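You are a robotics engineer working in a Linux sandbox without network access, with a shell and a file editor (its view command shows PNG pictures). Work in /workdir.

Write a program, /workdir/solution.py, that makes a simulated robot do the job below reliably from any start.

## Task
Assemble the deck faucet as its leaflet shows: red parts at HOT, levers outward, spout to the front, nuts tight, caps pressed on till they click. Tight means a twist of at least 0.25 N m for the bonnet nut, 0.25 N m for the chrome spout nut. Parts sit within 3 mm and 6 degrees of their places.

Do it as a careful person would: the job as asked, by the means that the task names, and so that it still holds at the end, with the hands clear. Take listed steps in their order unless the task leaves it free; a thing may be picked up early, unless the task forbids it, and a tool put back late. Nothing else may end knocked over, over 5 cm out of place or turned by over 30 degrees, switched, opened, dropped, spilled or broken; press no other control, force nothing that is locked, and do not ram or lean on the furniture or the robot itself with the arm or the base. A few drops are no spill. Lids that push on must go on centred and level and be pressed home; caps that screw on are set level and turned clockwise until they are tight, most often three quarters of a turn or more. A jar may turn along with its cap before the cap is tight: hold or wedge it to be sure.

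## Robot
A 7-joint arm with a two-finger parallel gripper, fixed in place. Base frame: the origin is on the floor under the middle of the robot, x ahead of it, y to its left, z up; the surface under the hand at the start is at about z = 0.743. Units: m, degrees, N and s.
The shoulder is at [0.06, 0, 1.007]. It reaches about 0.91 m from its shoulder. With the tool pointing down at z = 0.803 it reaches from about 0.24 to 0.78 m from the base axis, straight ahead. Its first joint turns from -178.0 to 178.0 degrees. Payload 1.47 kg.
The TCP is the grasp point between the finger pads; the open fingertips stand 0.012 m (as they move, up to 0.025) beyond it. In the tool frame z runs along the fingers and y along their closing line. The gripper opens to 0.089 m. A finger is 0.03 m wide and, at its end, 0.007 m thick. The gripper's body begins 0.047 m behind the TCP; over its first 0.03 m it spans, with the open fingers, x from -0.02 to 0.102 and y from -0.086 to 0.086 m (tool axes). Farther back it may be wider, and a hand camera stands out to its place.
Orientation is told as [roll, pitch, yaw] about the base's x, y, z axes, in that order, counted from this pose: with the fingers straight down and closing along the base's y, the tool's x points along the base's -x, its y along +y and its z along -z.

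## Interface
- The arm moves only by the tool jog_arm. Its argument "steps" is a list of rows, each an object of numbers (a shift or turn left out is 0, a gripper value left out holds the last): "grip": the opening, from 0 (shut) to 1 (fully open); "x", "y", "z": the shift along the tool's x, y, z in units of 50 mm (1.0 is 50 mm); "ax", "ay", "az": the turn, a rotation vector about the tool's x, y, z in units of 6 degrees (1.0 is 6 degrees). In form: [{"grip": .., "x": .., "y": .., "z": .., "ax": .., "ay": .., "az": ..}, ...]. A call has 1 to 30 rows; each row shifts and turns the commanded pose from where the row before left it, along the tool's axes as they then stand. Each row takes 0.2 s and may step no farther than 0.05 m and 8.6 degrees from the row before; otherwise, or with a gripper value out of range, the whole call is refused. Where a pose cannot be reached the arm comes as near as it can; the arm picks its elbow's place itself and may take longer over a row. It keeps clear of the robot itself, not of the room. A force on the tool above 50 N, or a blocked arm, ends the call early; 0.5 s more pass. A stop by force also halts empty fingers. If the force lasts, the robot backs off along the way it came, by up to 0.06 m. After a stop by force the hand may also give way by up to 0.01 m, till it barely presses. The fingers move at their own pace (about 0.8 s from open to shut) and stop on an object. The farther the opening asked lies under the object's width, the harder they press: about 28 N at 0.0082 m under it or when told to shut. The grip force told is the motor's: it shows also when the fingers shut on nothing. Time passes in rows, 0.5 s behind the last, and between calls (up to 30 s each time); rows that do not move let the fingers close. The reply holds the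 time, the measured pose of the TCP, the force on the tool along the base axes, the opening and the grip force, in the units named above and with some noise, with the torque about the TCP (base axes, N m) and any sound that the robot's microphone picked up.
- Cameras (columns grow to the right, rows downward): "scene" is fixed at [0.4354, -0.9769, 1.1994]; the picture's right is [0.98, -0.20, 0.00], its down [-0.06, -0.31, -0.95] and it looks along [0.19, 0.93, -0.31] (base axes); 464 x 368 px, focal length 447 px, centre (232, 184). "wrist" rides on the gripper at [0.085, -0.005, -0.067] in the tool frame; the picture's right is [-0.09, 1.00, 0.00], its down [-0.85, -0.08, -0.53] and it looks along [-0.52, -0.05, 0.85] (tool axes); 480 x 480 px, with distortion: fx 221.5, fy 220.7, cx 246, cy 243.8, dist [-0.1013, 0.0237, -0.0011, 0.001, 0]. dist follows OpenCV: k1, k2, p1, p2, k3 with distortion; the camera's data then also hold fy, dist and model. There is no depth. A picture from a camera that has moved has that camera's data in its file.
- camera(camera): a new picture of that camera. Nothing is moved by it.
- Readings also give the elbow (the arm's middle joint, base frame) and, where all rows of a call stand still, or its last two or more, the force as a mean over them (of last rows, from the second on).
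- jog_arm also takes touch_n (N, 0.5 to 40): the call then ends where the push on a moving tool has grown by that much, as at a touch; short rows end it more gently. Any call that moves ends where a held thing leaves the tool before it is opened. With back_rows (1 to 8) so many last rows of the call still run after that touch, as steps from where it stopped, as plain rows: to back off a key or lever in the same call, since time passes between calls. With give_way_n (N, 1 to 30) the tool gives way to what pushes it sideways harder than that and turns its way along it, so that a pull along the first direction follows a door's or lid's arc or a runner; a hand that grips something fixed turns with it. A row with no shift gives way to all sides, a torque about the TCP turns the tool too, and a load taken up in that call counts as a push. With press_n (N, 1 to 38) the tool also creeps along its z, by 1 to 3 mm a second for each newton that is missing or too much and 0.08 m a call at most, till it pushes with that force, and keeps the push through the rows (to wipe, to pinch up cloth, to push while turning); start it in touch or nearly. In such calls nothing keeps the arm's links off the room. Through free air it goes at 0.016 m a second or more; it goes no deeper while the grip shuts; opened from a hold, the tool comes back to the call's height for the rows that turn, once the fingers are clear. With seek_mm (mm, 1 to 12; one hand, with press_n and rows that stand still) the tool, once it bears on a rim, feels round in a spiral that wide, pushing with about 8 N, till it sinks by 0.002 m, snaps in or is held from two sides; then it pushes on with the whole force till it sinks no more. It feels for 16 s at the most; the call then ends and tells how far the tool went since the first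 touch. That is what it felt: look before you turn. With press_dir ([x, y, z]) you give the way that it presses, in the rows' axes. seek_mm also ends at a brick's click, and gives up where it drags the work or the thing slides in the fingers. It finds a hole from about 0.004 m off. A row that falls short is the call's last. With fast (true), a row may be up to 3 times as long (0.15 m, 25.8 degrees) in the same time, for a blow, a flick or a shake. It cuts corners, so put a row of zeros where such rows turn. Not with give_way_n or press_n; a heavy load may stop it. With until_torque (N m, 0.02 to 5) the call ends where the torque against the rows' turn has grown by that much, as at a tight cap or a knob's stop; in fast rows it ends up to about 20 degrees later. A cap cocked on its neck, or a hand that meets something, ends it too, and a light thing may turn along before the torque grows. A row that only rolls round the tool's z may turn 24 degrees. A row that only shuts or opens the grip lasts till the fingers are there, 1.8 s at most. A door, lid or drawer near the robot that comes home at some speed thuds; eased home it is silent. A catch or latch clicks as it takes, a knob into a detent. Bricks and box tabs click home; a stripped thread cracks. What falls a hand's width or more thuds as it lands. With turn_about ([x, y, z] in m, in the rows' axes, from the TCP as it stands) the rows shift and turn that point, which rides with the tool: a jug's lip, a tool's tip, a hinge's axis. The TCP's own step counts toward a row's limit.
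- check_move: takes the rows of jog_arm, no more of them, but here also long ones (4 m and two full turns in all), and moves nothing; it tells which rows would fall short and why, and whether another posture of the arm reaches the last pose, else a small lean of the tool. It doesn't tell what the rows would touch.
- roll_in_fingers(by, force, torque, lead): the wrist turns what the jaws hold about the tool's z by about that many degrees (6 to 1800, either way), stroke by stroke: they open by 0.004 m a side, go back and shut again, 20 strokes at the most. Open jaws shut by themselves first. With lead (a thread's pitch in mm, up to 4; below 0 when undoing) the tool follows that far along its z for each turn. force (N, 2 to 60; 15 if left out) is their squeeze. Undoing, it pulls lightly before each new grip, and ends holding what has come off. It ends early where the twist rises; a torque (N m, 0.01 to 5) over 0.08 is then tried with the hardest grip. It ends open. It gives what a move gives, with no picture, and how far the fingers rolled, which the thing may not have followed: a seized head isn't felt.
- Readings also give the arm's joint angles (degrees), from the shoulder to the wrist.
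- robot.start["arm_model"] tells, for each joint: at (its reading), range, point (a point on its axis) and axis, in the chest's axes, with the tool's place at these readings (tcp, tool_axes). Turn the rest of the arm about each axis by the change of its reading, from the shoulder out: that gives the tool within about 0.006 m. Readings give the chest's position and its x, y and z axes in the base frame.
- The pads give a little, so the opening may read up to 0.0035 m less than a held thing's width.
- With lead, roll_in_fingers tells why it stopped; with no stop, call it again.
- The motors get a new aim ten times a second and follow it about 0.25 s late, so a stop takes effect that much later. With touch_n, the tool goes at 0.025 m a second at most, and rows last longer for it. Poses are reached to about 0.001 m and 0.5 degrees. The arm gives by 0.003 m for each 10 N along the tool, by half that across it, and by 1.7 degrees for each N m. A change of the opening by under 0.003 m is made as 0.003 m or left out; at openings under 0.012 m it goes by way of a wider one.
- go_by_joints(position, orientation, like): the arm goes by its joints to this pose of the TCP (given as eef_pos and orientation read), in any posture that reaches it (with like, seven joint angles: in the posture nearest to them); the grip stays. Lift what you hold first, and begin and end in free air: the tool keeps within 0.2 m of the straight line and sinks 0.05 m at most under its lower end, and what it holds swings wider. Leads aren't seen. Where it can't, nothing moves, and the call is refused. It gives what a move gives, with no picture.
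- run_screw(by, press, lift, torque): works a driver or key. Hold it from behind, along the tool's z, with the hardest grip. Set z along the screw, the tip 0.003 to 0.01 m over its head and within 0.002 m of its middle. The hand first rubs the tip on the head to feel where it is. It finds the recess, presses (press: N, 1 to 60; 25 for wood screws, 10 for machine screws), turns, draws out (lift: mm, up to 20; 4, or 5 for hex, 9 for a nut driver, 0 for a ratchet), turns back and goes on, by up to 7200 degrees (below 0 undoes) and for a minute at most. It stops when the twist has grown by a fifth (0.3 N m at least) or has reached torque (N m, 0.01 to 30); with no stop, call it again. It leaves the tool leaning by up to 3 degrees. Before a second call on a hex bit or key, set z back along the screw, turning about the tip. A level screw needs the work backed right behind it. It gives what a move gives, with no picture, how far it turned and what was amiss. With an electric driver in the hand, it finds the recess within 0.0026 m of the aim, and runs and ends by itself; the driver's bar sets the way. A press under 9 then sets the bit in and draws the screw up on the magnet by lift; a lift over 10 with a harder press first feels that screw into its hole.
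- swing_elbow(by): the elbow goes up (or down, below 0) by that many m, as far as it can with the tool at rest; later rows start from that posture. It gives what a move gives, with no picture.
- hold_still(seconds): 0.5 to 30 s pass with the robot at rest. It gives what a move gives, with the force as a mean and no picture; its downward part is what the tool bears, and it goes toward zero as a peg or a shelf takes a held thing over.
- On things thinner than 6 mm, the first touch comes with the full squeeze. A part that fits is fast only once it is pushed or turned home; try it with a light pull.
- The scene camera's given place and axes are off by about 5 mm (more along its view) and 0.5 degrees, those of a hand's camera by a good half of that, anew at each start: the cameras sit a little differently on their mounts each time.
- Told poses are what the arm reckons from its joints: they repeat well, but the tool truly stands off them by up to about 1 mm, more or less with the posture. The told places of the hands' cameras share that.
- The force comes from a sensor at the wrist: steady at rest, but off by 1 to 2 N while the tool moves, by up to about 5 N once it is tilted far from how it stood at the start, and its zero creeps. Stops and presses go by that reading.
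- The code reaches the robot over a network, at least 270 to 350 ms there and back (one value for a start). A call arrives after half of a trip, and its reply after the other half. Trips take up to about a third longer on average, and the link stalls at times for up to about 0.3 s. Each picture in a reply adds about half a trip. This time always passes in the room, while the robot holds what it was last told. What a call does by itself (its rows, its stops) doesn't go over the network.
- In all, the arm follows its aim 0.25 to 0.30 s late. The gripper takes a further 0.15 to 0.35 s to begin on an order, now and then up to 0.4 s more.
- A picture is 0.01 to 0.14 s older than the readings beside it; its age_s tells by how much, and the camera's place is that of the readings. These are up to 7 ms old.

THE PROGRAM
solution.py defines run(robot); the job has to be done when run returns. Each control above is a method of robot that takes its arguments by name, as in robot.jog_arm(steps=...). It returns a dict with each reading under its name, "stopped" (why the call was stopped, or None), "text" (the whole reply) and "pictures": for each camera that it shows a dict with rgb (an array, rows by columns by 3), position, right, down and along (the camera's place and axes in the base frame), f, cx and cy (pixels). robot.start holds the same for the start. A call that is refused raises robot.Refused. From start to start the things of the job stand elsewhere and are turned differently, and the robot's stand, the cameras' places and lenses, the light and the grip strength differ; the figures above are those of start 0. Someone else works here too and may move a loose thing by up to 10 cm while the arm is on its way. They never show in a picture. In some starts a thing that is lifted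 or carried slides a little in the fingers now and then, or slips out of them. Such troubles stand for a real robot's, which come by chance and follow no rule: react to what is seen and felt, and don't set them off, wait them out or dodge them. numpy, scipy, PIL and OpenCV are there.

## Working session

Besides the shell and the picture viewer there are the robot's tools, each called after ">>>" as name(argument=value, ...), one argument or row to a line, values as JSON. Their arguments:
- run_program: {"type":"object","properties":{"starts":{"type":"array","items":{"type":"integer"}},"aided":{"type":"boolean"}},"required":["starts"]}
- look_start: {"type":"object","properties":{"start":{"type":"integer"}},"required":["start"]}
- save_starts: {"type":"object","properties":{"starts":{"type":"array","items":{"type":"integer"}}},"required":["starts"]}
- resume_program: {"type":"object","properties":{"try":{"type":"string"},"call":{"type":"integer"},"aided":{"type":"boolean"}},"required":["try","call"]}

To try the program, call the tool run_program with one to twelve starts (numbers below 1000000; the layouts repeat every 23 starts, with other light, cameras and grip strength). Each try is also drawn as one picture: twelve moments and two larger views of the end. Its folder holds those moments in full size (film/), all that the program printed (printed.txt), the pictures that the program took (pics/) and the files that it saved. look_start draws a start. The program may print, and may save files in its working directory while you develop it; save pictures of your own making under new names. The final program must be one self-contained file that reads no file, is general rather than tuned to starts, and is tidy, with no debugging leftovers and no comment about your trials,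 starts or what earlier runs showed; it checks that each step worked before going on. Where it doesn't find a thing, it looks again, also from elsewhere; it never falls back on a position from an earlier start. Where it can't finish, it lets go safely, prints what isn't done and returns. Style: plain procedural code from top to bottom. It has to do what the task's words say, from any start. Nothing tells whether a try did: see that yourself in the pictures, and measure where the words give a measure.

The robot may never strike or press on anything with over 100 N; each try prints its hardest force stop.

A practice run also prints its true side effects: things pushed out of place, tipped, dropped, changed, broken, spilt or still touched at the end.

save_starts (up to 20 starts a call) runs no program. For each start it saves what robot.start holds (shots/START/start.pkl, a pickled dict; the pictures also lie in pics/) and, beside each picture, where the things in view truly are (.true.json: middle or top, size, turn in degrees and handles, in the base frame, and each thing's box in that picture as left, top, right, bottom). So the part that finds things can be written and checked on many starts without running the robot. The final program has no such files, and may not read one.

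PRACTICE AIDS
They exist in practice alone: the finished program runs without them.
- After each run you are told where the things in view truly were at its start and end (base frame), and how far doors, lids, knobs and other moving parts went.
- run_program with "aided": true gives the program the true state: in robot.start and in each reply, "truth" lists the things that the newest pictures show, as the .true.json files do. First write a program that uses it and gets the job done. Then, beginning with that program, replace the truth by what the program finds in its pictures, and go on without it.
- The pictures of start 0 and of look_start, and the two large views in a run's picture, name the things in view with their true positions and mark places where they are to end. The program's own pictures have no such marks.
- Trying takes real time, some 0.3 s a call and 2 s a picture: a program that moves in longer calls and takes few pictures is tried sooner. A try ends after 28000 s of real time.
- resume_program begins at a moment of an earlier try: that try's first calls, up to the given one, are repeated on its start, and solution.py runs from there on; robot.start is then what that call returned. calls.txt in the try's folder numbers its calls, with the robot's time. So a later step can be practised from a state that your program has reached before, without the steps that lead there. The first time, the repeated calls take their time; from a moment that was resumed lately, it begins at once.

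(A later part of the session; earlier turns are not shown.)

```bash
cd /workdir && cat src/c_cam.py src/d_edge.py src/e_scene.py
```

```text
# ---------------------------------------------------------------- the hand camera

def blur(image, sigma):
    return cv2.GaussianBlur(np.float32(image), (0, 0), sigma)


def sample(image, pixels):
    flat = pixels.reshape(-1, pixels.shape[-2], 2).astype(np.float32)
    return cv2.remap(image, flat, None, cv2.INTER_LINEAR).reshape(pixels.shape[:-1] + image.shape[2:])


def peaks(score, least, gap):
    found = np.argwhere((score > least) & (score >= cv2.dilate(score, np.ones((gap, gap)))))
    return sorted(map(tuple, found), key=lambda cell: -score[cell])


def eye(view):
    return view.place + view.axes @ world.mount[:3]


def project(view, points):
    axes = view.axes @ cv2.Rodrigues(world.mount[3:])[0]
    x, y, z = np.moveaxis((points - eye(view)) @ axes, -1, 0)
    z = np.maximum(z, 0.3 * np.hypot(x, y) + 1e-6)
    x, y = x / z, y / z
    k1, k2, p1, p2, k3 = view.lens
    r2 = x * x + y * y
    gain = 1 + r2 * (k1 + r2 * (k2 + r2 * k3)) + 2 * p1 * y + 2 * p2 * x
    return np.stack([x * gain + p2 * r2, y * gain + p1 * r2], -1) * view.focal + view.centre


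def mask_out(view, mask, corners):
    cv2.fillConvexPoly(mask, cv2.convexHull(project(view, corners).astype(np.int32)), 0)


def look():
    """A view: brightness, redness and yellowness, plain (colours) and as logarithms (tones)."""
    picture = arm.robot.camera(camera="wrist")["pictures"]["wrist"]
    rgb = blur(picture["rgb"], 0.7)
    mix = np.float32([[1 / 3, 1 / 3, 1 / 3], [1, -1, 0], [0.5, 0.5, -1]]).T
    view = SimpleNamespace(
        tones=np.log(rgb + 12) @ mix, colours=rgb @ mix / np.median(rgb[:len(rgb) // 2]),
        place=np.array(picture["position"]),
        axes=Rotation.from_matrix(np.c_[picture["right"], picture["down"], picture["along"]]).as_matrix(),
        focal=np.array([picture["f"], picture.get("fy", picture["f"])]),
        centre=np.array([picture["cx"], picture["cy"]]), lens=picture.get("dist", np.zeros(5)),
        free=np.zeros(rgb.shape[:2], np.float32))
    view.free[5:int(project(view, arm.at - 0.015 * arm.axes[:, 2])[1]), 5:-5] = 1
    finger = np.array([(x, y, z) for x in (-16, 16) for y, z in ((-1, 1), (9, 1), (-1, -60), (35, -60))]) * MM
    finger += [0, arm.opening / 2, fingertip(arm.opening)]
    for side in (-1, 1):
        mask_out(view, view.free, arm.at + finger * [1, side, 1] @ arm.axes.T)
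    return view


def look_from(pose, opening=None):
    untwist(70)
    travel(within_reach(pose, 0.008), opening)
    return look()


def without(view, solids):
    """The view without what the solids hide."""
    free = view.free.copy()
    for placing, (x0, x1, y0, y1, rounding, z0, z1) in solids:
        spans = np.linspace((x0, y0, z0), (x1, y1, z1), 3 if rounding else 12)
        corners = np.stack(np.meshgrid(*spans.T), -1).reshape(-1, 1, 3) + rounding * heading(np.arange(0, 360, 30.0))
        corners = placed(corners.reshape(-1, 3), placing)
        corners = corners[(corners - view.place) @ view.axes[:, 2] > 0.01]
        if len(corners):
            mask_out(view, free, corners)
    return SimpleNamespace(**{**vars(view), "free": free})


def median_tones(views, points):
    return np.median(np.concatenate([
        sample(view.tones, project(view, points))[sample(view.free, project(view, points)) > 0.9]
        for view in views]), axis=0)


def wood_mask(view):
    tones = blur(view.tones, 1.5)
    level = cv2.medianBlur(np.uint8(tones[..., 0] * 40), 41) / 40
    wood = (np.linalg.norm(tones[..., 1:] - world.wood[1:], axis=-1) < 0.14) & (np.abs(tones[..., 0] - level) < 0.2)
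    return np.float32(cv2.erode(np.uint8(wood * view.free), np.ones((9, 9))))


def grain_mismatch(numbers, views, grains, points, seen):
    world.mount, world.table = numbers[:6], numbers[6]
    values = np.array([sample(grain, project(view, points + world.table * UP)) for view, grain in zip(views, grains)])
    return (values - (values * seen).sum(0) / seen.sum(0))[seen]


def calibrate(views, centre):
    """Find how the camera sits and how high the table is: then its grain is the same in all views."""
    world.wood = median_tones(views, grid(np.r_[centre[:2], world.table], 0.3, 0.01))
    masks = [wood_mask(view) for view in views]
    numbers = np.r_[world.mount, world.table]
    for sigma, step in ((4, 0.012), (2, 0.008), (1, 0.0056)):
        grains, seen = [], []
        points = grid(np.r_[centre[:2], world.table], 0.5, step)
        for view, mask in zip(views, masks):
            shade = (view.tones[..., 0] - 0.7 * view.tones[..., 2]) * mask
            fine, coarse = (blur(shade, width) / (blur(mask, width) + 1e-6) for width in (sigma, 3 * sigma))
            grains.append(fine - coarse)
            near = np.linalg.norm(points - view.place, axis=-1) < 0.65
            seen.append(near & (sample(blur(mask, sigma), project(view, points)) > 0.9))
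        shared = np.sum(seen, axis=0) > 2
        if shared.sum() < 300:
            raise Failed("too little of the table is in view")
        data = views, grains, points[shared] * [1, 1, 0], np.array(seen)[:, shared]
        nudges = 0.7 * MM * sigma * np.array([1, 1, 1, 2, 2, 2, 1])
        for _ in range(7):
            slopes = np.array([grain_mismatch(numbers + nudge, *data) - grain_mismatch(numbers - nudge, *data)
                               for nudge in np.diag(nudges)]) / 2
            misses = grain_mismatch(numbers, *data)
            heft = slopes / (1 + (misses / (3 * np.median(np.abs(misses)))) ** 2)
            numbers = numbers - 1.5 * nudges * np.linalg.solve(heft @ slopes.T, heft @ misses)


# ---------------------------------------------------------------- fitting outlines to pictures
# An outline is an array of edge points, each with its place and its direction.

def circle(radius, z, y=0.0):
    angles = np.arange(0, 360, 5.0 if radius > 9 else 10.0)
    return np.stack([radius * heading(angles) + [0, y, z], heading(angles + 90)], 1)


def line(start, end):
    span = np.subtract(end, start)
    length = np.linalg.norm(span)
    return np.array([[start + span * t, span / length] for t in np.linspace(0.15, 0.85, 6 + int(length / 4))])


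def polygon(corners):
    return np.concatenate([line(corners[k - 1], corners[k]) for k in range(len(corners))])


def rectangle(half_x, half_y, z, y=0.0):
    return polygon([(half_x * i, y + half_y * j, z) for i, j in ((1, 1), (-1, 1), (-1, -1), (1, -1))])


def nearest_edges(view, outline, placing, window):
    """For each point: its pixel, its normal, the way to the best edge near by and that edge's weight."""
    pixels = project(view, placed(outline[:, 0], placing))
    along = project(view, placed(outline[:, 0] + 0.1 * outline[:, 1], placing)) - pixels
    normals = along[:, ::-1] * [1, -1] / (np.linalg.norm(along, axis=1, keepdims=True) + 1e-12)
    ways = np.arange(-12, 12.1, 0.5)
    profile = sample(view.colours, pixels[:, None] + ways[:, None] * normals[:, None])
    slope = np.linalg.norm(profile[:, 4:] - profile[:, :-4], axis=-1)
    left, mid, right, ways = slope[:, :-2], slope[:, 1:-1], slope[:, 2:], ways[3:-3]
    merit = np.sqrt(mid) * (mid >= left) * (mid > right) * np.exp(-0.5 * (ways / window) ** 2)
    best = np.arange(len(pixels)), merit.argmax(1)
    bend = np.maximum(2 * mid - left - right, 1e-6)
    way = ways[best[1]] + np.clip(0.25 * (right - left) / bend, -0.25, 0.25)[best]
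    return pixels, normals, way, np.tanh(mid[best] / 0.1) ** 2


def fit_outline(views, outlines, placing, freedoms, windows=(3, 2, 1.5, 1, 1)):
    """Move the placing along its freedoms till the outlines, one for each view, lie on edges.

    Gives the placing and the share of the points that then lie on an edge.
    """
    change = np.zeros(len(freedoms))
    for window in windows:
        now = placing + change @ freedoms
        slopes, ways, weights = [], [], []
        for view, outline in zip(views, outlines):
            pixels, normals, way, weight = nearest_edges(view, outline, now, window)
            free = sample(view.free, pixels) > 0.99
            moved = [project(view, placed(outline[:, 0], now + 0.01 * freedom)) for freedom in freedoms]
            slopes.append(100 * ((moved - pixels) * normals).sum(-1).T[free])
            ways.append(way[free])
            weights.append(weight[free])
        slopes, ways, weights = map(np.concatenate, (slopes, ways, weights))
        step = np.zeros(len(freedoms))
        for _ in range(6):
            heft = slopes.T * weights / (1 + ((ways - slopes @ step) / (0.6 * window)) ** 2)
            step = np.linalg.solve(heft @ slopes + np.eye(len(step)), heft @ ways - change)
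        change += step
    on_edge = weights * np.exp(-0.5 * ((ways - slopes @ step) / 0.8) ** 2)
    return placing + change @ freedoms, on_edge.sum() / (len(on_edge) + 10)


# ---------------------------------------------------------------- the faucet and the leaflet

def top_view(views, points):
    """The tones at the points, mostly from the views that look straight down on them."""
    total, weights = 0, 1e-9
    for view in views:
        pixels, ray = project(view, points), view.place - points
        weight = (sample(view.free, pixels) > 0.99) * (ray[..., 2] / np.linalg.norm(ray, axis=-1)) ** 6
        total, weights = total + sample(view.tones, pixels) * weight[..., None], weights + weight[..., None]
    return np.float32(total / weights)


def spot_faucet(views):
    """Look for a red and a blue label on a grey plate between two brass sockets."""
    points = grid(polar(0, 0.25, world.table + DECK_HEIGHT + 0.018), 0.8, 0.003)
    tones = blur(top_view(views, points), 1)
    label = np.array([(x, y, 0) for x in (-7, 0, 7) for y in (41, 47, 57, 63)])
    socket = 11 * heading(np.arange(0, 360, 30.0)) + [0, SITES["HOT"], 0]
    plate = np.array([(x, y, 0) for x in (-19, 19) for y in (25, 40, 55, 70)]
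                     + [(x, y, 0) for x in (-6, 6) for y in (27, 77)])
    placings = np.array([(0, 0, 0, yaw, 0, 0, size)
                         for yaw in range(-180, 180, 3) for size in np.arange(0.85, 1.2, 0.05)])
    patterns = np.array([placed([label, -label, socket, -socket, plate, -plate], placing) for placing in placings])
    to_blue = patterns[:, 1].mean(1)
    best, found = 0.1, None
    for cell in peaks(blur(-tones[..., 2], 2), -0.1, 7)[:300]:
        seen = sample(tones, ((patterns - to_blue[:, None, None])[..., :2] / 0.003 + cell)[..., ::-1])
        seen -= np.median(seen[:, 4:], axis=(1, 2), keepdims=True)
        means = seen.mean(2)
        signs = np.c_[means[:, 0, 1], -means[:, 1, 2], means[:, 2, 2], means[:, 3, 2]]
        scores = (signs.min(1) + signs.mean(1)) / 2 - np.linalg.norm(seen[:, 4:, :, 1:], axis=-1).mean((1, 2))
        k = scores.argmax()
        if scores[k] > best:
            best, found = scores[k], np.r_[(points[cell] - to_blue[k])[:2], world.table + DECK_HEIGHT, placings[k, 3:]]
    return found


def fit_faucet(views, placing):
    freedoms = np.diag([0.005, 0.005, 0.003, 3, 0, 0, 0.05])
    labels = [rectangle(10, 17, LABEL_TOP, y) for y in (-51.7, 51.7)]
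    rims = [circle(radius, SOCKET_TOP, SITES[site]) for radius in (10.65, 15) for site in ("HOT", "COLD")]
    placing, _ = fit_outline(views, [np.concatenate(labels)] * len(views), placing, freedoms, (4, 3, 2, 1))
    outline = np.concatenate(labels + rims + [circle(7.6, POST_TOP)])
    return fit_outline(views, [outline] * len(views), placing, freedoms, (1.5, 1, 1))


def find_leaflet(views):
    """It stands behind the faucet: grey inside its rim, with wood outside."""
    pairs = [((4, y, 7), (-14, y, 0)) for y in np.linspace(-190, 190, 9)]
    pairs += [((0.53 * z, side * 207, z), (0.53 * z, side * 227, z)) for side in (-1, 1) for z in range(10, 160, 20)]
    placings = np.array([np.r_[(world.faucet[:3] + [x, y, 0] @ frame(world.faucet[3]))[:2], world.table,
                               world.faucet[3] + turn, 0, 0, size]
                         for x in np.arange(0.09, 0.22, 0.01) for y in np.arange(-0.3, 0.3, 0.01)
                         for turn in (-5, -2.5, 0, 2.5, 5) for size in (0.9, 0.96, 1.02, 1.08)])
    points = np.array([placed(pairs, placing) for placing in placings]).reshape(len(placings), -1, 3)
    scores = 0
    for view in views:
        pixels = project(view, points)
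        woody = np.clip(sample(view.tones, pixels)[..., 2] - world.wood[2], -0.16, -0.04)
        free = sample(view.free, pixels) > 0.99
        scores = scores + ((woody[:, 1::2] - woody[:, ::2]) * (free[:, 1::2] & free[:, ::2])).sum(1)
    rim = polygon([(0, -217, 0), (0, 217, 0), (143, 217, 274), (143, -217, 274)])
    freedoms = np.diag([0.01, 0.01, 0, 3, 0, 0, 0.04])
    return fit_outline(views, [rim] * len(views), placings[scores.argmax()], freedoms, (5, 4, 3, 2, 1))[0]


def survey():
    """Look over the table from high up till the faucet is found and all round it has been seen."""
    straighten(lookout(45, 0.45, 0))
    views, faucet = {}, None
    for angles in ((45, 22.5, 0, -22.5, -45), (-67.5, -34, -11, 11, 34, 67.5), (90, -90)):
        views.update({angle: look_from(lookout(angle)) for angle in angles})
        faucet = spot_faucet(list(views.values()))
        if faucet is not None:
            break
    else:
        raise Failed("the faucet was not found")
    middle = azimuth(faucet)
    for angle in np.arange(135, -136, -22.5):
        if abs(angle - middle) < 52 and angle not in views:
            views[angle] = look_from(lookout(angle))
    views = list(views.values())
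    for aside, turn, lean in ((-15, -90, 25), (-15, -120, 0), (0, 0, -5), (15, 120, 0), (15, 90, 25)):
        views.append(look_from(lookout(middle + aside, 0.48, lean, turn)))
    calibrate(views, polar(middle, 0.55, 0))
    faucet = spot_faucet(views)
    world.faucet, quality = (None, 0) if faucet is None else fit_faucet(views, faucet)
    if quality < 0.3:
        raise Failed("the faucet was not seen clearly")
    leaflet = find_leaflet(views)
    world.paper = median_tones(views, placed([(0.52 * z, y, z) for z in range(20, 200, 10)
                                              for y in range(-180, 181, 20)], leaflet))
    world.fixed = [(np.r_[world.faucet[:6], 1], STAND),
                   (world.faucet, (0, 0, -101, 101, 28, 0, 17)), (world.faucet, (0, 0, 0, 0, 11, 0, POST_TOP)),
                   (leaflet + [0, 0, 0, 0, -27.5, 0, 0], (0, 8, -222, 222, 0, 0, 320)),
                   (leaflet, (100, 205, -222, 222, 0, 0, 180))]
    world.fixed += [(world.faucet, (0, 0, y, y, 15, 0, SOCKET_TOP)) for y in (SITES["HOT"], SITES["COLD"])]
    return views


def camera_pose_over(point, yaw, lean=0.0):
    """The pose that puts the camera at this point."""
    return make_pose(point - tool_axes([0, 0, 0, yaw, lean]) @ arm.camera, yaw, lean)


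def measure_faucet():
    """Look from near with the hand turned both ways: what is left of the camera's error then shows twice over."""
    middle = azimuth(world.faucet)
    left, right = ([look_from(camera_pose_over(placed((0, y * side, POST_TOP + 130), world.faucet), middle + 90 * side))
                    for y in (SITES["HOT"], 0, SITES["COLD"])] for side in (1, -1))
    for _ in range(2):
        error = (fit_faucet(left, world.faucet)[0] - fit_faucet(right, world.faucet)[0])[:3] * [0.5, 0.5, 0]
        world.mount[:3] -= error @ left[0].axes
        world.faucet, sharpness = fit_faucet(left + right, world.faucet)
    if sharpness < 0.3:
        raise Failed("the faucet was not seen clearly from near")
```

```bash
cd /workdir && cat src/f_parts.py
```

```text
# ---------------------------------------------------------------- how the parts look

def matter(part, points):
    """For points in the part's own frame: which are well inside it, and which are in it or its hollows."""
    section = np.zeros((260, 130), np.uint8)
    cv2.fillPoly(section, [np.int32(np.round(np.add(part.section, (0, 5)) * 4))], 1)
    section = cv2.erode(section, np.ones((5, 5)))
    x, y, z = np.moveaxis(points, -1, 0)
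    cells = np.int32(z * 4 + 20.5).clip(0, 259), np.int32(np.hypot(x, y) * 4 + 0.5).clip(0, 129)
    solid, hull = section[cells] > 0, np.maximum.accumulate(section[:, ::-1], axis=1)[:, ::-1][cells] > 0
    for x0, x1, half0, half1, z0, z1, rise, filled in part.bars:
        share, skin = (x - x0) / (x1 - x0), 0.5 if filled else -0.5
        depth = np.min([x - x0, x1 - x, half0 + share * (half1 - half0) - np.abs(y),
                        z - share * rise - z0, z1 + share * rise - z], axis=0)
        solid[depth > skin] = filled
    return solid, hull


def creases(part):
    edges = [circle(radius, z) for radius, z in part.section if radius]
    for x0, x1, half0, half1, z0, z1, rise, _ in part.bars:
        corners = np.array([(x0, -half0, 0), (x1, -half1, rise), (x1, half1, rise), (x0, half0, 0)])
        edges += [polygon(corners + z * UP) for z in (z0, z1)]
        edges += [line(corner + z0 * UP, corner + z1 * UP) for corner in corners]
    return np.concatenate(edges)


def extremes(part, placing):
    return placed(np.vstack([creases(part)[:, 0], part.height * UP]), placing)


def outline_of(part, placing, view):
    """The creases and flanks of a part that it does not hide itself."""
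    camera, edges = unplaced(eye(view), placing), [creases(part)]
    for (r0, z0), (r1, z1) in zip(part.section, part.section[1:]):
        if z1 - z0 > abs(r1 - r0) and r0 < np.hypot(*camera[:2]):
            spread = np.degrees(np.arccos(r0 / np.hypot(*camera[:2])))
            edges += [line(r0 * side + z0 * UP, r1 * side + z1 * UP)
                      for side in heading(bearing(camera) + np.array([-spread, spread]))]
    edges = np.concatenate(edges)
    rays = (camera - edges[:, :1]) / np.linalg.norm(camera)
    edges = edges[~matter(part, edges[:, :1] + rays * np.arange(1, 55, 0.7)[:, None])[0].any(1)]
    edges = edges[np.argsort(np.linalg.norm(edges[:, 0] - camera, axis=1))]
    return edges[np.unique(project(view, placed(edges[:, 0], placing)) // 3, axis=0, return_index=True)[1]]


def middle_of(part):
    return placed(((np.max([bar[1] for bar in part.bars] + [part.radius]) - part.radius) / 2, 0, part.height / 2),
                  part.placing)


def resting(name, tilt, roll):
    """A part that lies so with its middle over the table's origin. A level spout lies on its cradle."""
    part = new_part(name, np.array([0, 0, 0, 0, tilt, roll, world.faucet[6]]))
    ground = world.table + sized(CRADLE_HEIGHT) * (name == "spout" and tilt == 0)
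    part.placing[:3] = np.r_[-middle_of(part)[:2], ground - extremes(part, part.placing)[:, 2].min()]
    return part


def render(part, placing, points, camera):
    """How the part stands out from the table where the camera looks through the points."""
    heights = np.arange(extremes(part, placing)[:, 2].max() + 4 * MM, world.table, -MM)
    rays = (points - camera)[..., None, :]
    steps = unplaced(camera + rays * ((heights - camera[2]) / rays[..., 2])[..., None], placing)
    solid, hull = matter(part, steps)
    hits = np.take_along_axis(steps, solid.argmax(-1)[..., None, None], axis=2)[:, :, 0]
    colour = TONES.get(part.name.split()[0])
    tones = np.full(hits.shape, TONES.get(part.material, colour))
    if part.kind == "cartridge":
        tones[(hits[..., 2] > COLLAR[0]) & (hits[..., 2] < COLLAR[1])] = colour
    shown = solid.any(-1)
    if part.material == "chrome":   # its walls mirror the table
        shown &= ~matter(part, hits + 2.5 * frame(*placing[3:6])[:, 2])[0]
    tones = (tones + world.paper - world.wood) * shown[..., None]
    if part.kind != "spout":   # the deeper and narrower a hollow, the darker it is
        depths = (hull & (solid.cumsum(-1) == 0)).sum(-1)
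        bore = np.sqrt((depths > 3).sum() / np.pi + 1) * apart(points[0, 0], points[0, 1]) / MM
        tones[..., 0] -= 0.55 * (depths / bore - 0.5).clip(0, 3)
    return tones * TONE_WEIGHTS


def against_table(view):
    """The view with the table's tones taken off, and without the known things."""
    view = without(view, world.fixed + solids_of(world.loose))
    tones = view.tones - world.wood
    woody = np.exp(-(np.linalg.norm(tones[..., 1:], axis=-1) / 0.07) ** 2) * view.free
    tones = tones - blur(tones * woody[..., None], 25) / (blur(woody, 25)[..., None] + 0.003)
    view.tones = np.float32(np.dstack([tones * TONE_WEIGHTS, view.free]))
    return view


def sightings(views, centre, half, step, cameras, guesses):
    """Compare the table round a centre with parts that lie as guessed: name, tilt and roll."""
    found, pictures, rim = [], {}, round(0.1 / step)
    for guess in guesses:
        part = resting(*guess)
        placing, corners = part.placing, extremes(part, part.placing)
        level = 0.007 * round(min(corners[:, 2].max() - world.table, 0.04 if part.kind == "spout" else 0.028) / 0.007)
        points = grid(np.r_[centre[:2], world.table + level], half + rim * step, step)
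        if level not in pictures:
            pictures[level] = top_view(views, points)
        reach = min(round((apart(corners, middle_of(part)).max() + 0.012) / step), rim - 1)
        patch = grid(points[0, 0] * UP, reach * step, step)
        turns = 2 * reach if placing[5] % 180 or part.kind in ("lever", "spout") else 1
        eyes = np.array(cameras) + world.table * UP - (turns > 1) * np.mean(cameras, 0) * [1, 1, 0]
        pattern = np.mean([render(part, placing, patch, camera) for camera in eyes], 0)
        window = slice(rim - reach, reach - rim)
        likeness, gain, yaws = compare(pictures[level][window, window], blur(pattern, 0.8), turns)
        for cell in peaks(likeness, 0.45, 7)[:60]:
            foot = points[rim:, rim:][cell] * [1, 1, 0] + placing[:3] @ frame(float(yaws[cell]))
            found.append(new_part(part.name, np.r_[foot, yaws[cell], placing[4:]]))
            found[-1].likeness, found[-1].gain = likeness[cell], gain[cell]
    return found


def compare(picture, pattern, turns):
    """For each cell: how like the pattern the picture is (1 at best), how much of it that explains, at which yaw."""
    support = np.float32(cv2.dilate(np.uint8(np.linalg.norm(pattern, axis=-1) > 0.04),
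                                    cv2.getStructuringElement(cv2.MORPH_ELLIPSE, (7, 7))))
    tones, seen = picture[..., :3].copy(), 0.25 + 0.75 * picture[..., 3]
    power, best = (tones ** 2).sum(-1), np.zeros((3, 1, 1), np.float32)
    for yaw in np.arange(turns) * 360 / turns:
        turn = cv2.getRotationMatrix2D((len(pattern) // 2,) * 2, yaw, 1)
        turned, area = (cv2.warpAffine(image, turn, support.shape) for image in (pattern, support))
        shared, there, own = (cv2.matchTemplate(image, weights, cv2.TM_CCORR)
                              for image, weights in ((tones, turned), (power, area), (seen, (turned ** 2).sum(-1))))
        likeness = 2 * shared / (there + own)
        best = np.where(likeness > best[0], [likeness, 2 * shared - own, np.full_like(own, yaw)], best)
    return best


# ---------------------------------------------------------------- finding the parts

def missing():
    names = [name for name, _, _ in STEPS[world.done:]]
    return [name for name in dict.fromkeys(names)
            if sum(part.name == name for part in world.loose) < names.count(name)]


def forget(part):
    world.loose = [other for other in world.loose if other is not part]


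def postures(names):
    return [(name, *posture) for name in dict.fromkeys(names)
            for posture in [(0, 0)] + TOPPLED.get(new_part(name).kind, []) * (name in world.upset)]


def look_down_on(part):
    """A view from straight above, from as low as there is room, with the hand turned as it would take the part."""
    yaw, lean, _ = plan_grasp(part, PLAIN_GRASP, solids_but(part), 0.004) or (azimuth(part.placing), 15, 0)
    target = placed((part.grip[0] / 2, 0, part.height / 2), part.placing)
    for height in np.arange(0.16, 0.42, 0.02):
        pose = within_reach(camera_pose_over(target + height * UP, yaw, lean))
        if pose[2] > world.table + 0.1 and clearances([pose], opening_for(part), solids_but())[0] > 0.012:
            break
    return look_from(pose, opening_for(part))


def fit_part(part, views, freedoms, windows):
    outlines = [outline_of(part, part.placing, view) for view in views]
    placing, sharpness = fit_outline(views, outlines, part.placing, np.diag(freedoms), windows)
    return placing, sharpness, (sharpness - 0.25) * sum(map(len, outlines))


def inspect(guess):
    """Look at a part, or at what may be one, from near. What truly lies there takes its place in the list."""
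    view = without(look_down_on(guess), world.fixed)
    forget(guess)
    centre = np.r_[middle_of(guess)[:2], world.table]
    found = sightings([against_table(view)], centre, 0.024, 0.002,
                      [eye(view) - centre], postures(name for name, _, _ in STEPS[world.done:]))
    most = max([part.gain for part in found] + [1e-6])
    for part in found:
        part.view = view
        part.placing, part.sharpness, part.evidence = fit_part(part, [view], (0.003, 0.003, 0, 5, 0, 0, 0),
                                                               (4, 3, 2, 1.5, 1))
        part.merit = part.likeness + 0.5 * part.sharpness + 0.5 * max(part.gain, 0) / most
    best = max(found, key=lambda part: part.merit, default=None)
    DEBUG(guess, found)
    if best is None or best.sharpness < 0.28 or best.likeness + best.sharpness < 1.05 + 0.13 * best.toppled:
        return None
    if best.kind != "lever":
        best = max((part for part in found if part.name == best.name and part.likeness > best.likeness - 0.06),
                   key=lambda part: part.evidence)
    if best.kind == "cartridge" and not best.toppled:   # find how its square stem is turned
        best.placing = max((fit_part(new_part(best.name, best.placing + [0, 0, 0, turn, 0, 0, 0]), [view],
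                                     (0.001, 0.001, 0, 10, 0, 0, 0), (2, 1.5, 1, 1)) for turn in range(0, 90, 15)),
                           key=lambda result: result[1])[0]
    if best.name not in missing():   # it has been moved here
        forget(min((part for part in world.loose if part.name == best.name),
                   key=lambda part: apart(part.placing, best.placing)))
    world.loose.append(best)
    return best


def map_table(views):
    points = grid(np.r_[world.faucet[:2], world.table], 0.8, 0.004)
    tones = top_view([against_table(view) for view in views], points)
    unseen = ~top_view(views, points).any(-1)
    world.clutter = np.float32(unseen | (np.linalg.norm(tones[..., 1:3], axis=-1) > 0.13))
    world.clutter_corner = points[0, 0]


def clutter_at(points, spread=0.032):
    """The share of what lay round the points that was neither table top nor a known thing."""
    return sample(blur(world.clutter, spread / 0.004), (points[:, :3] - world.clutter_corner)[:, 1::-1] / 0.004)


def search(views):
    """Inspect what looks like a missing part in these views, the likeliest first."""
    cameras = [0.42 * UP] + [0.42 * UP + 0.17 * heading(angle) for angle in range(0, 360, 90)]
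    guesses = sightings([against_table(view) for view in views],
                        world.faucet, 0.6, 0.0025, cameras, postures(missing()))
    middles = np.array([middle_of(guess) for guess in guesses] + [world.faucet[:3]])
    for guess, around, there in zip(guesses, clutter_at(middles), clutter_at(middles, 0.006)):
        guess.likeness -= max(around - 0.25, 0) + 0.5 * there * world.stocked
    in_vain = []
    for guess in sorted(guesses, key=lambda guess: -guess.likeness):
        known = room_over(middle_of(guess), solids_of(world.loose + in_vain)) < 0.006
        if guess.name in missing() and not known and apart(guess.placing, arm.shoulder) < 0.9:
            if guess.likeness < 0.5 or len(in_vain) > 10:
                break
            if inspect(guess) is None:
                in_vain.append(guess)


def find_missing():
    """Look over the table again, from other places each time, till all parts are known."""
    for shift, lean in ((0, 12), (10, 25), (-7, 0)):
        if not missing():
            return
        angles = azimuth(world.faucet) + shift + np.arange(-44, 45, 22)
        search([look_from(lookout(angle, 0.58, lean), FULL_OPENING) for angle in angles]
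               + [look_from(lookout(angle, 0.4, 0)) for angle in angles[::-2]])
        world.upset.update(missing())
    if missing():
        raise Stuck(f"the {missing()[0]} was not found")


def confirm(part):
    """With the hand over the part, see that it is still there and how high it lies."""
    view = without(look(), world.fixed)
    if sample(view.free, project(view, extremes(part, part.placing))).mean() < 0.4:
        return
    if fit_part(part, [view], (0.001, 0.001, 0.002, 2, 0, 0, 0), (4, 3, 2, 1))[1] < 0.18:
        raise Failed(f"the {part.name} is no longer where it was")
    part.placing = fit_part(part, [part.view, view], (0.002, 0.002, 0.003 * (part.kind == "spout"), 3, 0, 0, 0),
                            (3, 2, 1.5, 1))[0]
```

```bash
cd /workdir && cat src/g_work.py
```

```text
# ---------------------------------------------------------------- taking and setting down

def opening_for(part):
    return min(sized(part.width) + (0.02 if part.width < 18 else 0.012), FULL_OPENING)


def grasp_pose(part, yaw, lean, aside):
    """Upright, the pads stand aside from the part's middle as told; leaning, their lower corners take it."""
    point = placed(part.grip, part.placing) - 0.005 * part.toppled * UP
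    corner = np.array([-0.015 * np.sign(lean), 0, fingertip(sized(part.width))])
    aside -= np.sign(lean) * np.interp(abs(lean), (0, 20, 45), (0.015, 0.005, 0))
    return make_pose(point + aside * heading(yaw) - tool_axes([0, 0, 0, yaw, lean]) @ corner, yaw, lean)


def grasp_yaws(part, lean):
    """The yaws at which the jaws fit the part, each with what it costs."""
    own = part.placing[3]
    if part.toppled and (part.placing[5] != 180 or part.bars):
        return [(own + turn, 0) for turn in (-90, 90)]
    if part.kind == "cartridge":
        return [(own + turn, 0) for turn in (0, 90, 180, 270)]
    if part.kind == "spout":
        return [(own + turn, 0) for turn in (0, 180)
                if abs(wrap(world.faucet[3] + 180 + turn - azimuth(world.faucet))) < 150]
    if part.kind == "lever":
        # Fingers that lean far only reach the hub's middle, so an arm that points away is not in their way.
        return [(own + turn + skew, abs(skew) / 20) for turn in (0, 180) for skew in range(-60, 61, 10)
                if abs(skew) <= 20 or lean > 40 and (turn == 0 or abs(skew) <= 30)]
    return [(world.faucet[3] + turn, 0) for turn in range(0, 360, 15 if lean else 10)]


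def plan_grasp(part, styles, solids, least_room):
    """The cheapest grasp that is in reach and clear all the way down, as yaw, lean and aside; or None."""
    best, found = np.inf, None
    for lean, aside in styles:
        for yaw, cost in grasp_yaws(part, lean):
            pose = grasp_pose(part, yaw, lean, aside)
            spare = min(spare_reach(pose), spare_reach(raised(pose, 0.04)))
            twist = abs(pose[3] - azimuth(pose))
            cost += twist / 90 + abs(lean) / 15 + abs(aside) / 0.008 + max(0, 0.018 - spare) / 0.004
            if twist > 160 or spare < (0.005 if lean else 0.01) or cost > best:
                continue
            way_down = [within_reach(raised(pose, z), 0.004) for z in (0, 0.015, 0.03, 0.06, 0.09, 0.12, 0.16)]
            room = clearances(way_down, opening_for(part), solids).min()
            cost += max(0, 0.012 - room) / 0.003 + max(0, 0.004 - room) / 0.0005
            if room > least_room and cost < best:
                best, found = cost, (yaw, lean, aside)
    return found


def off_the_stand(part):
    """The shift that takes a part out from under the rim of the faucet's stand."""
    place = frame(world.faucet[3]) @ (part.placing[:3] - world.faucet[:3])
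    corner = np.array([STAND[1], STAND[3], np.inf]) * MM
    away = (place - place.clip(-corner, corner)) @ frame(world.faucet[3])
    return away * max(0, (sized(part.radius) + 0.008) / (np.linalg.norm(away) + 1e-6) - 1)


def close_on(part):
    """Tells whether the jaws have found the part."""
    set_grip(0)
    if not -3.5 * MM < arm.opening - sized(part.width) < 2.5 * MM:
        set_grip(opening_for(part))
        return False
    offset = frame(arm.pose[3]) @ (part.placing[:3] - arm.at)
    offset[1] -= frame(arm.pose[3])[1] @ (placed(part.grip, part.placing) - arm.at)
    arm.held, arm.hold = part, np.r_[offset, wrap(part.placing[3] - arm.pose[3]), part.placing[4:]]
    if part.kind in ("cartridge", "spout"):
        arm.hold[3] = 90 * round(arm.hold[3] / 90)
    forget(part)
    return True


def take(part):
    """Grip and lift a part that has just been inspected. Tells whether the grasp is a plain one."""
    solids = solids_but(part)
    grasp = plan_grasp(part, PLAIN_GRASP, solids, 0.004) or plan_grasp(part, PLAIN_GRASP + ODD_GRASPS, solids, -0.002)
    if grasp is None:
        raise Failed(f"the hand cannot get at the {part.name}")
    rise = extremes(part, part.placing)[:, 2].max() - placed(part.grip, part.placing)[2] + 0.012 + 0.005 * part.toppled
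    travel(raised(grasp_pose(part, *grasp), rise), opening_for(part))
    confirm(part)
    pose = grasp_pose(part, *grasp)
    move(raised(pose, rise - 0.008))
    if feel_towards(pose, 3 * MM) and arm.at[2] > pose[2] + 2.5 * MM:
        raise Failed(f"the fingers met something over the {part.name}")
    if not close_on(part):
        raise Failed(f"the fingers did not close on the {part.name}")
    move(raised(pose, rise) + np.r_[off_the_stand(part), 0, 0])
    return grasp[1:] in PLAIN_GRASP


def let_go(part):
    arm.held = None
    part.placing = held_placing(np.r_[arm.at, arm.pose[3:]])
    set_grip(opening_for(part))
    move(raised(arm.pose, extremes(part, part.placing)[:, 2].max() - placed(part.grip, part.placing)[2] + 0.015))


def free_spots(solids, distances_out):
    """Bare places on the table, the near and roomy ones first."""
    spots = np.array([polar(azimuth(world.faucet) + turn, distance, world.table)
                      for turn in range(-72, 73, 3) for distance in distances_out])
    room = room_over(spots, solids)
    usable = (room > 0.038) & (clutter_at(spots) < 0.06) & (apart(spots, world.faucet) < 0.56)
    costs = apart(spots, arm.pose) + 0.5 * apart(spots, world.faucet) + 6 * (0.09 - room).clip(0)
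    return spots[usable][np.argsort(costs[usable])]


def set_aside():
    """Put the held part on a free patch of the table where it can be taken upright, or else back where it lay."""
    part, solids = arm.held, solids_but() + finished_faucet()
    under = held_placing(arm.pose)[2] - extremes(part, held_placing(arm.pose))[:, 2].min()
    for spot in [*free_spots(solids, np.arange(0.4, 0.67, 0.02)), np.r_[part.origin[:2], world.table]]:
        pose = holding_pose(spot + under * UP, arm.pose[3] + azimuth(spot) - azimuth(arm.pose), arm.pose[4])
        if clearances([raised(pose, z) for z in (0, 0.04, 0.08, 0.12)], opening_for(part), solids, True).min() > 0.012:
            break
    travel(raised(pose, 0.015))
    feel_towards(raised(pose, -0.03), 1.5 * MM)
    world.loose.append(part)
    let_go(part)
    part.placing[2] = world.table + under


def swing_pose(part, middle, lean):
    """A pose in which the pads reach just past the middle of a part, and their lower corners clear the table."""
    c, s, _ = heading(abs(lean) + 1e-3)
    from_corner = np.clip((middle[2] - world.table - 0.002 - 0.004 * c) / s, 0.002, 0.015)
    on_pad = [np.sign(lean) * (from_corner - 0.015), 0, fingertip(sized(part.width)) - 0.004]
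    return make_pose(middle - tool_axes([0, 0, 0, azimuth(middle), lean]) @ on_pad, azimuth(middle), lean)


def stand_up():
    """Lay the toppled part in a roomy place and tip it upright, by a quarter turn with each swing of the hand."""
    part, solids = arm.held, solids_but()
    grip_height = lambda roll: placed(part.grip, resting(part.name, 0, roll).placing)[2]
    roll = part.placing[5]
    for spot in free_spots(solids, (0.42, 0.45, 0.48)):
        middle = np.r_[spot[:2], grip_height(roll)]
        poses = [raised(swing_pose(part, middle, lean), z) for lean in np.linspace(*SWING, 8) for z in (0, 0.04)]
        if clearances(poses, opening_for(part), solids).min() > 0.008:
            break
    else:
        raise Stuck(f"there is no room to stand the {part.name} up")
    either_way = roll == 180 or part.kind == "seat"
    first, last = SWING if either_way or roll * arm.hold[3] < 0 else SWING[::-1]
    swings = round(abs(roll) / 90)
    last = np.clip(last, first - abs(roll) / swings, first + abs(roll) / swings)
    travel(raised(swing_pose(part, middle, 0), 0.015))
    for swing in range(swings + 1):
        feel_towards(raised(arm.pose, -0.06), 1.5 * MM)
        arm.held = None
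        move(raised(arm.pose, MM))
        set_grip(sized(part.width) + 0.005)
        if swing < swings:
            middle[2] = grip_height(roll / (swing + 1))
            jog([row for lean in np.linspace(arm.pose[4], first, 16) for row in rows_to(swing_pose(part, middle, lean))])
            set_grip(0)
            on_pad = (middle - arm.at) @ arm.axes
            jog([row for lean in np.linspace(first, last, 18) for row in rows_to(make_pose(
                middle + 0.025 * UP - tool_axes([0, 0, 0, azimuth(middle), lean]) @ on_pad, azimuth(middle), lean), 0.012)])
    set_grip(opening_for(part) + 0.01)
    move(raised(arm.pose, 0.06))
    world.loose.append(new_part(part.name, np.r_[middle[:2], world.table, world.faucet[3:]]))


def back_off():
    """After a mishap: rise slowly till the hand is clear of the faucet, and put down what it holds."""
    near = distances(arm.at, world.fixed[:3]) < 0.07
    clear = max(arm.pose[2], world.table + (0.23 if near else 0.1))
    jog([row for pose in leg(arm.pose, raised(arm.pose, clear - arm.pose[2])) for row in rows_to(pose, 0.01)])
    if arm.held:
        set_aside()


def persist(action, *arguments):
    """Do something, trying again after each mishap."""
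    for attempt in range(7):
        try:
            if attempt:
                back_off()
            return action(*arguments)
        except Failed as mishap:
            print(f"Trying again: {mishap}.")
    raise Stuck("it failed too often")


def look_again(part):
    untwist(40)
    found = inspect(part)
    if found is None or found.name != part.name:
        raise Failed(f"the {part.name} is not where it was")
    return found


def bring_within_reach():
    """While the faucet is still bare, move the parts that an upright hand could not take later."""
    find_missing()
    for part in sorted(world.loose, key=lambda part: apart(part.placing, arm.shoulder)):
        if part.kind != "spout" and not plan_grasp(part, PLAIN_GRASP, solids_but(part) + finished_faucet(), 0.006):
            take(look_again(part))
            set_aside()


def fetch(name, seat):
    """Take up the nearest such part so that it can be fitted."""
    for _ in range(5):
        find_missing()
        part = min((part for part in world.loose if part.name == name), key=lambda part: apart(part.placing, seat))
        if not take(look_again(part)):
            set_aside()
        elif arm.held.toppled:
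            stand_up()
        else:
            return arm.held
    raise Stuck(f"the {name} cannot be taken upright")


# ---------------------------------------------------------------- fitting the parts

def seat_of(name, site, foot):
    turn = {"lever": np.sign(SITES[site]) * 90, "spout": 180}.get(name, 0)
    return np.r_[placed((0, SITES[site], foot), world.faucet), world.faucet[3] + turn, world.faucet[4:]]


def finished_faucet():
    return solids_of(new_part(step[0], seat_of(*step)) for step in STEPS)


def solids_beside(seat):
    return [(placing, block) for placing, block in solids_but()
            if block[1] or apart(placed((0, block[2], 0), placing), seat) > 0.01]


def press(*forces):
    """Press down with these forces in turn, till something has clicked, and ease off."""
    # Under load the arm gives outward; pressing a little inward keeps the push upright.
    way = -UP - 0.28 * heading(azimuth(arm.pose))
    way = (way @ arm.aim_axes / np.linalg.norm(way)).tolist()
    for force in forces:
        jog([STILL] * 9, press_n=force, press_dir=way)
        if arm.clicked:
            break
    jog([STILL] * 7, press_n=1, press_dir=way)


def lower_onto(z, beyond, slack=HOME):
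    """Lower the hand to a height, pushing and feeling round where the held part sticks. Tells whether it got there."""
    for remedy in ({}, {"press_n": 9}, {"press_n": 8, "seek_mm": 3}, {"press_n": 9}, {"press_n": 8, "seek_mm": 4}):
        if remedy:
            jog([STILL] * 6, **remedy)
        feel_towards(raised(arm.pose, z - beyond - arm.pose[2]))
        DEBUG2(arm.held.name, remedy, 'short %.1f' % ((arm.at[2] - z) / MM))
        if arm.at[2] < z + slack:
            return True
    return False


def key_in(z):
    """A cartridge's lugs are in line with one pair of its stem's flats: turn it till they sink into their slots."""
    square = arm.pose[3]
    for turn in (0, 90, 95, 85, 5, -5):
        before = arm.pose[3]
        if turn_hand(before - square - turn, 6, 0.13)[1]:
            turn_hand(arm.pose[3] - before, 6, 1.0)
            press(14)
            return lower_onto(z, 3 * MM, 2 * HOME)
        press(9)
        DEBUG2('key', turn, 'short %.1f' % ((arm.at[2] - z) / MM))
        if arm.at[2] < z + 2.5 * MM:
            return True
    return False


def take_back(part, above, z):
    """What slips out over its site may fall onto it: grip there."""
    travel(raised(above, 0.01), opening_for(part))
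    feel_towards(raised(above, z - above[2]))
    set_grip(0)
    if arm.opening > sized(part.width) - 3.5 * MM:
        arm.held = part
    else:
        set_grip(opening_for(part))


def set_on(part, site, seat):
    top = SOCKET_TOP if part.kind in ("seat", "cartridge") else POST_TOP if site == "the post" else STEM_TOP
    top = world.faucet[2] + sized(top)
    # The fingers cannot follow a seat into its socket or a ring to the post's foot: these slide the last bit.
    depth = {"seat": sized(part.grip[2]) - MM, "ring": 0.058}.get(part.kind, np.inf)
    z, beyond = max(seat[2], top - depth) - arm.hold[2], 3 * MM * (seat[2] > top - depth)
    yaw = azimuth(seat) + wrap(seat[3] - azimuth(seat), 180)
    if part.kind in ("lever", "spout"):
        yaw = seat[3] - arm.hold[3]
    above = holding_pose(np.r_[seat[:2], top + 0.012], yaw)
    try:
        travel(above)
        move(raised(above, -0.005))
        if part.kind == "cartridge":
            home = lower_onto(z, beyond, sized(LUGS + 2)) and key_in(z)
        else:
            home = lower_onto(z, beyond) or part.kind in THREADS and arm.at[2] < z + 2 * HOME
        if not home:
            jog(rows_to(above, 0.01) + [STILL])
            raise Failed(f"the {part.name} did not go home at {site}")
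    except Failed:
        if not arm.held and apart(arm.pose, above) < 0.04:
            take_back(part, above, z)
        raise


def seen_in_place(part):
    """Look straight down on a site: a black seat hides the socket's brass, a white ring the grey plate."""
    over = np.r_[part.placing[:2], world.faucet[2] + sized(POST_TOP + 130)]
    view = look_from(camera_pose_over(over, azimuth(over)), FULL_OPENING)
    top = placed(circle(part.radius - 2.5, part.height)[:, 0], part.placing)
    brightness, _, yellowness = median_tones([view], top) - world.paper
    DEBUG2('tones', part.name, brightness, yellowness)
    return yellowness < 0.15 and (part.kind == "seat" or brightness > -0.3)


def turn_hand(angle, row_angle, torque):
    """Turn clockwise up to a torque. Gives how far it went and whether it met that torque."""
    count = max(int(np.ceil(abs(angle) / row_angle)), 1)
    first = arm.pose[3]
    rows_to(arm.pose - [0, 0, 0, angle, 0])
    stopped = jog([{"az": float(angle / count / 6)}] * count + [STILL], until_torque=torque)
    return first - arm.pose[3], "torque" in str(stopped)


def screw_down(part, seat):
    """Turn the nut stroke by stroke. Tells whether it ran down its thread and got tight."""
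    pitch, length = (sized(value) for value in THREADS[part.kind])
    opening = sized(part.width) + 0.008
    top = np.r_[seat[:2], arm.at[2]]
    yaws = azimuth(seat) + np.arange(-160, 161, 10)
    clear = clearances([np.r_[top - length * UP, yaw, 0] for yaw in yaws], opening, solids_beside(seat)) > 0.006
    span = max(np.split(yaws, np.flatnonzero(~clear)), key=len)[1:]
    arm.held, turned = None, 0
    while len(span) > 3 and pitch * turned / 360 < 2 * length:
        angle, snug = turn_hand(arm.pose[3] - span[0], 20, 0.15)
        turned += angle
        if snug:
            angle, tight = turn_hand(min(40, arm.pose[3] - span[0] + 8), 3, TIGHT)
            turned += angle
            if tight:
                return pitch * turned / 360 > 0.4 * length
        set_grip(opening)
        turn_hand(arm.pose[3] - span[-1], 23, 1.0)
        jog(rows_to(np.r_[top - min(pitch * turned / 360, length) * UP, span[-1], 0]) + [STILL])
        set_grip(0)
    return False


def press_home(part):
    """Press on the part's top with shut fingers. Tells whether it has clicked."""
    pose = make_pose(placed((0, 0, part.height), part.placing) + fingertip(0) * UP, arm.pose[3])
    set_grip(0)
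    for _ in range(3):
        feel_towards(raised(pose, 0.004), 4 * MM)
        feel_towards(raised(pose, -0.005), MM)
        press(15, 27, 38)
        trust_reading()
        jog(rows_to(raised(pose, 0.015)) + [STILL])
        if arm.clicked:
            break
    return arm.clicked


def fit(name, site, foot):
    seat = seat_of(name, site, foot)
    fitted, slides_in = new_part(name, seat), name in ("seat", "ring") and foot < SOCKET_TOP
    if not (slides_in and name in missing() and seen_in_place(fitted)):
        part = fetch(name, seat)
        arm.clicked = False
        set_on(part, site, seat)
        tight = part.kind not in THREADS or screw_down(part, seat)
        let_go(part)
        if not tight:
            raise Stuck(f"the {name} did not screw down tight")
        if part.kind in ("button", "cap") and not press_home(fitted):
            raise Stuck(f"the {name} did not click")
        if slides_in and not seen_in_place(fitted):
            raise Failed(f"the {name} is not seen at {site}")
    world.fixed += solids_of([fitted])
    world.done += 1


def take_stock():
    views = survey()
    measure_faucet()
    map_table(views)
    search(views)
    find_missing()
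    map_table(views)
    world.stocked = True
    world.cradle = [(part.placing, block) for part in world.loose if part.kind == "spout" for block in CRADLE]


def withdraw():
    back_off()
    travel(lookout(azimuth(arm.pose), 0.5, 0), FULL_OPENING)


def run(robot):
    arm.robot, arm.held, arm.clicked = robot, None, False
    note(robot.start)
    arm.aim, arm.aim_axes = arm.at, arm.axes
    arm.shoulder = np.add(robot.start["chest position"], robot.start["arm_model"]["point"][0])
    arm.camera = (robot.start["pictures"]["wrist"]["position"] - arm.at) @ arm.axes
    world.mount, world.table, world.stocked = np.zeros(6), TABLE_ROUGHLY, False
    world.fixed, world.cradle, world.loose, world.upset, world.done = [], [], [], set(), 0
    try:
        persist(take_stock)
        persist(bring_within_reach)
        for step in STEPS:
            persist(fit, *step)
    except (Stuck, robot.Refused) as trouble:
        print(f"Stopped: {trouble}. Not done:", ", ".join(f"{name} at {site}" for name, site, _ in STEPS[world.done:]))
    try:
        persist(withdraw)
    except (Stuck, robot.Refused) as trouble:
        print(f"The hand could not be withdrawn: {trouble}.")
```

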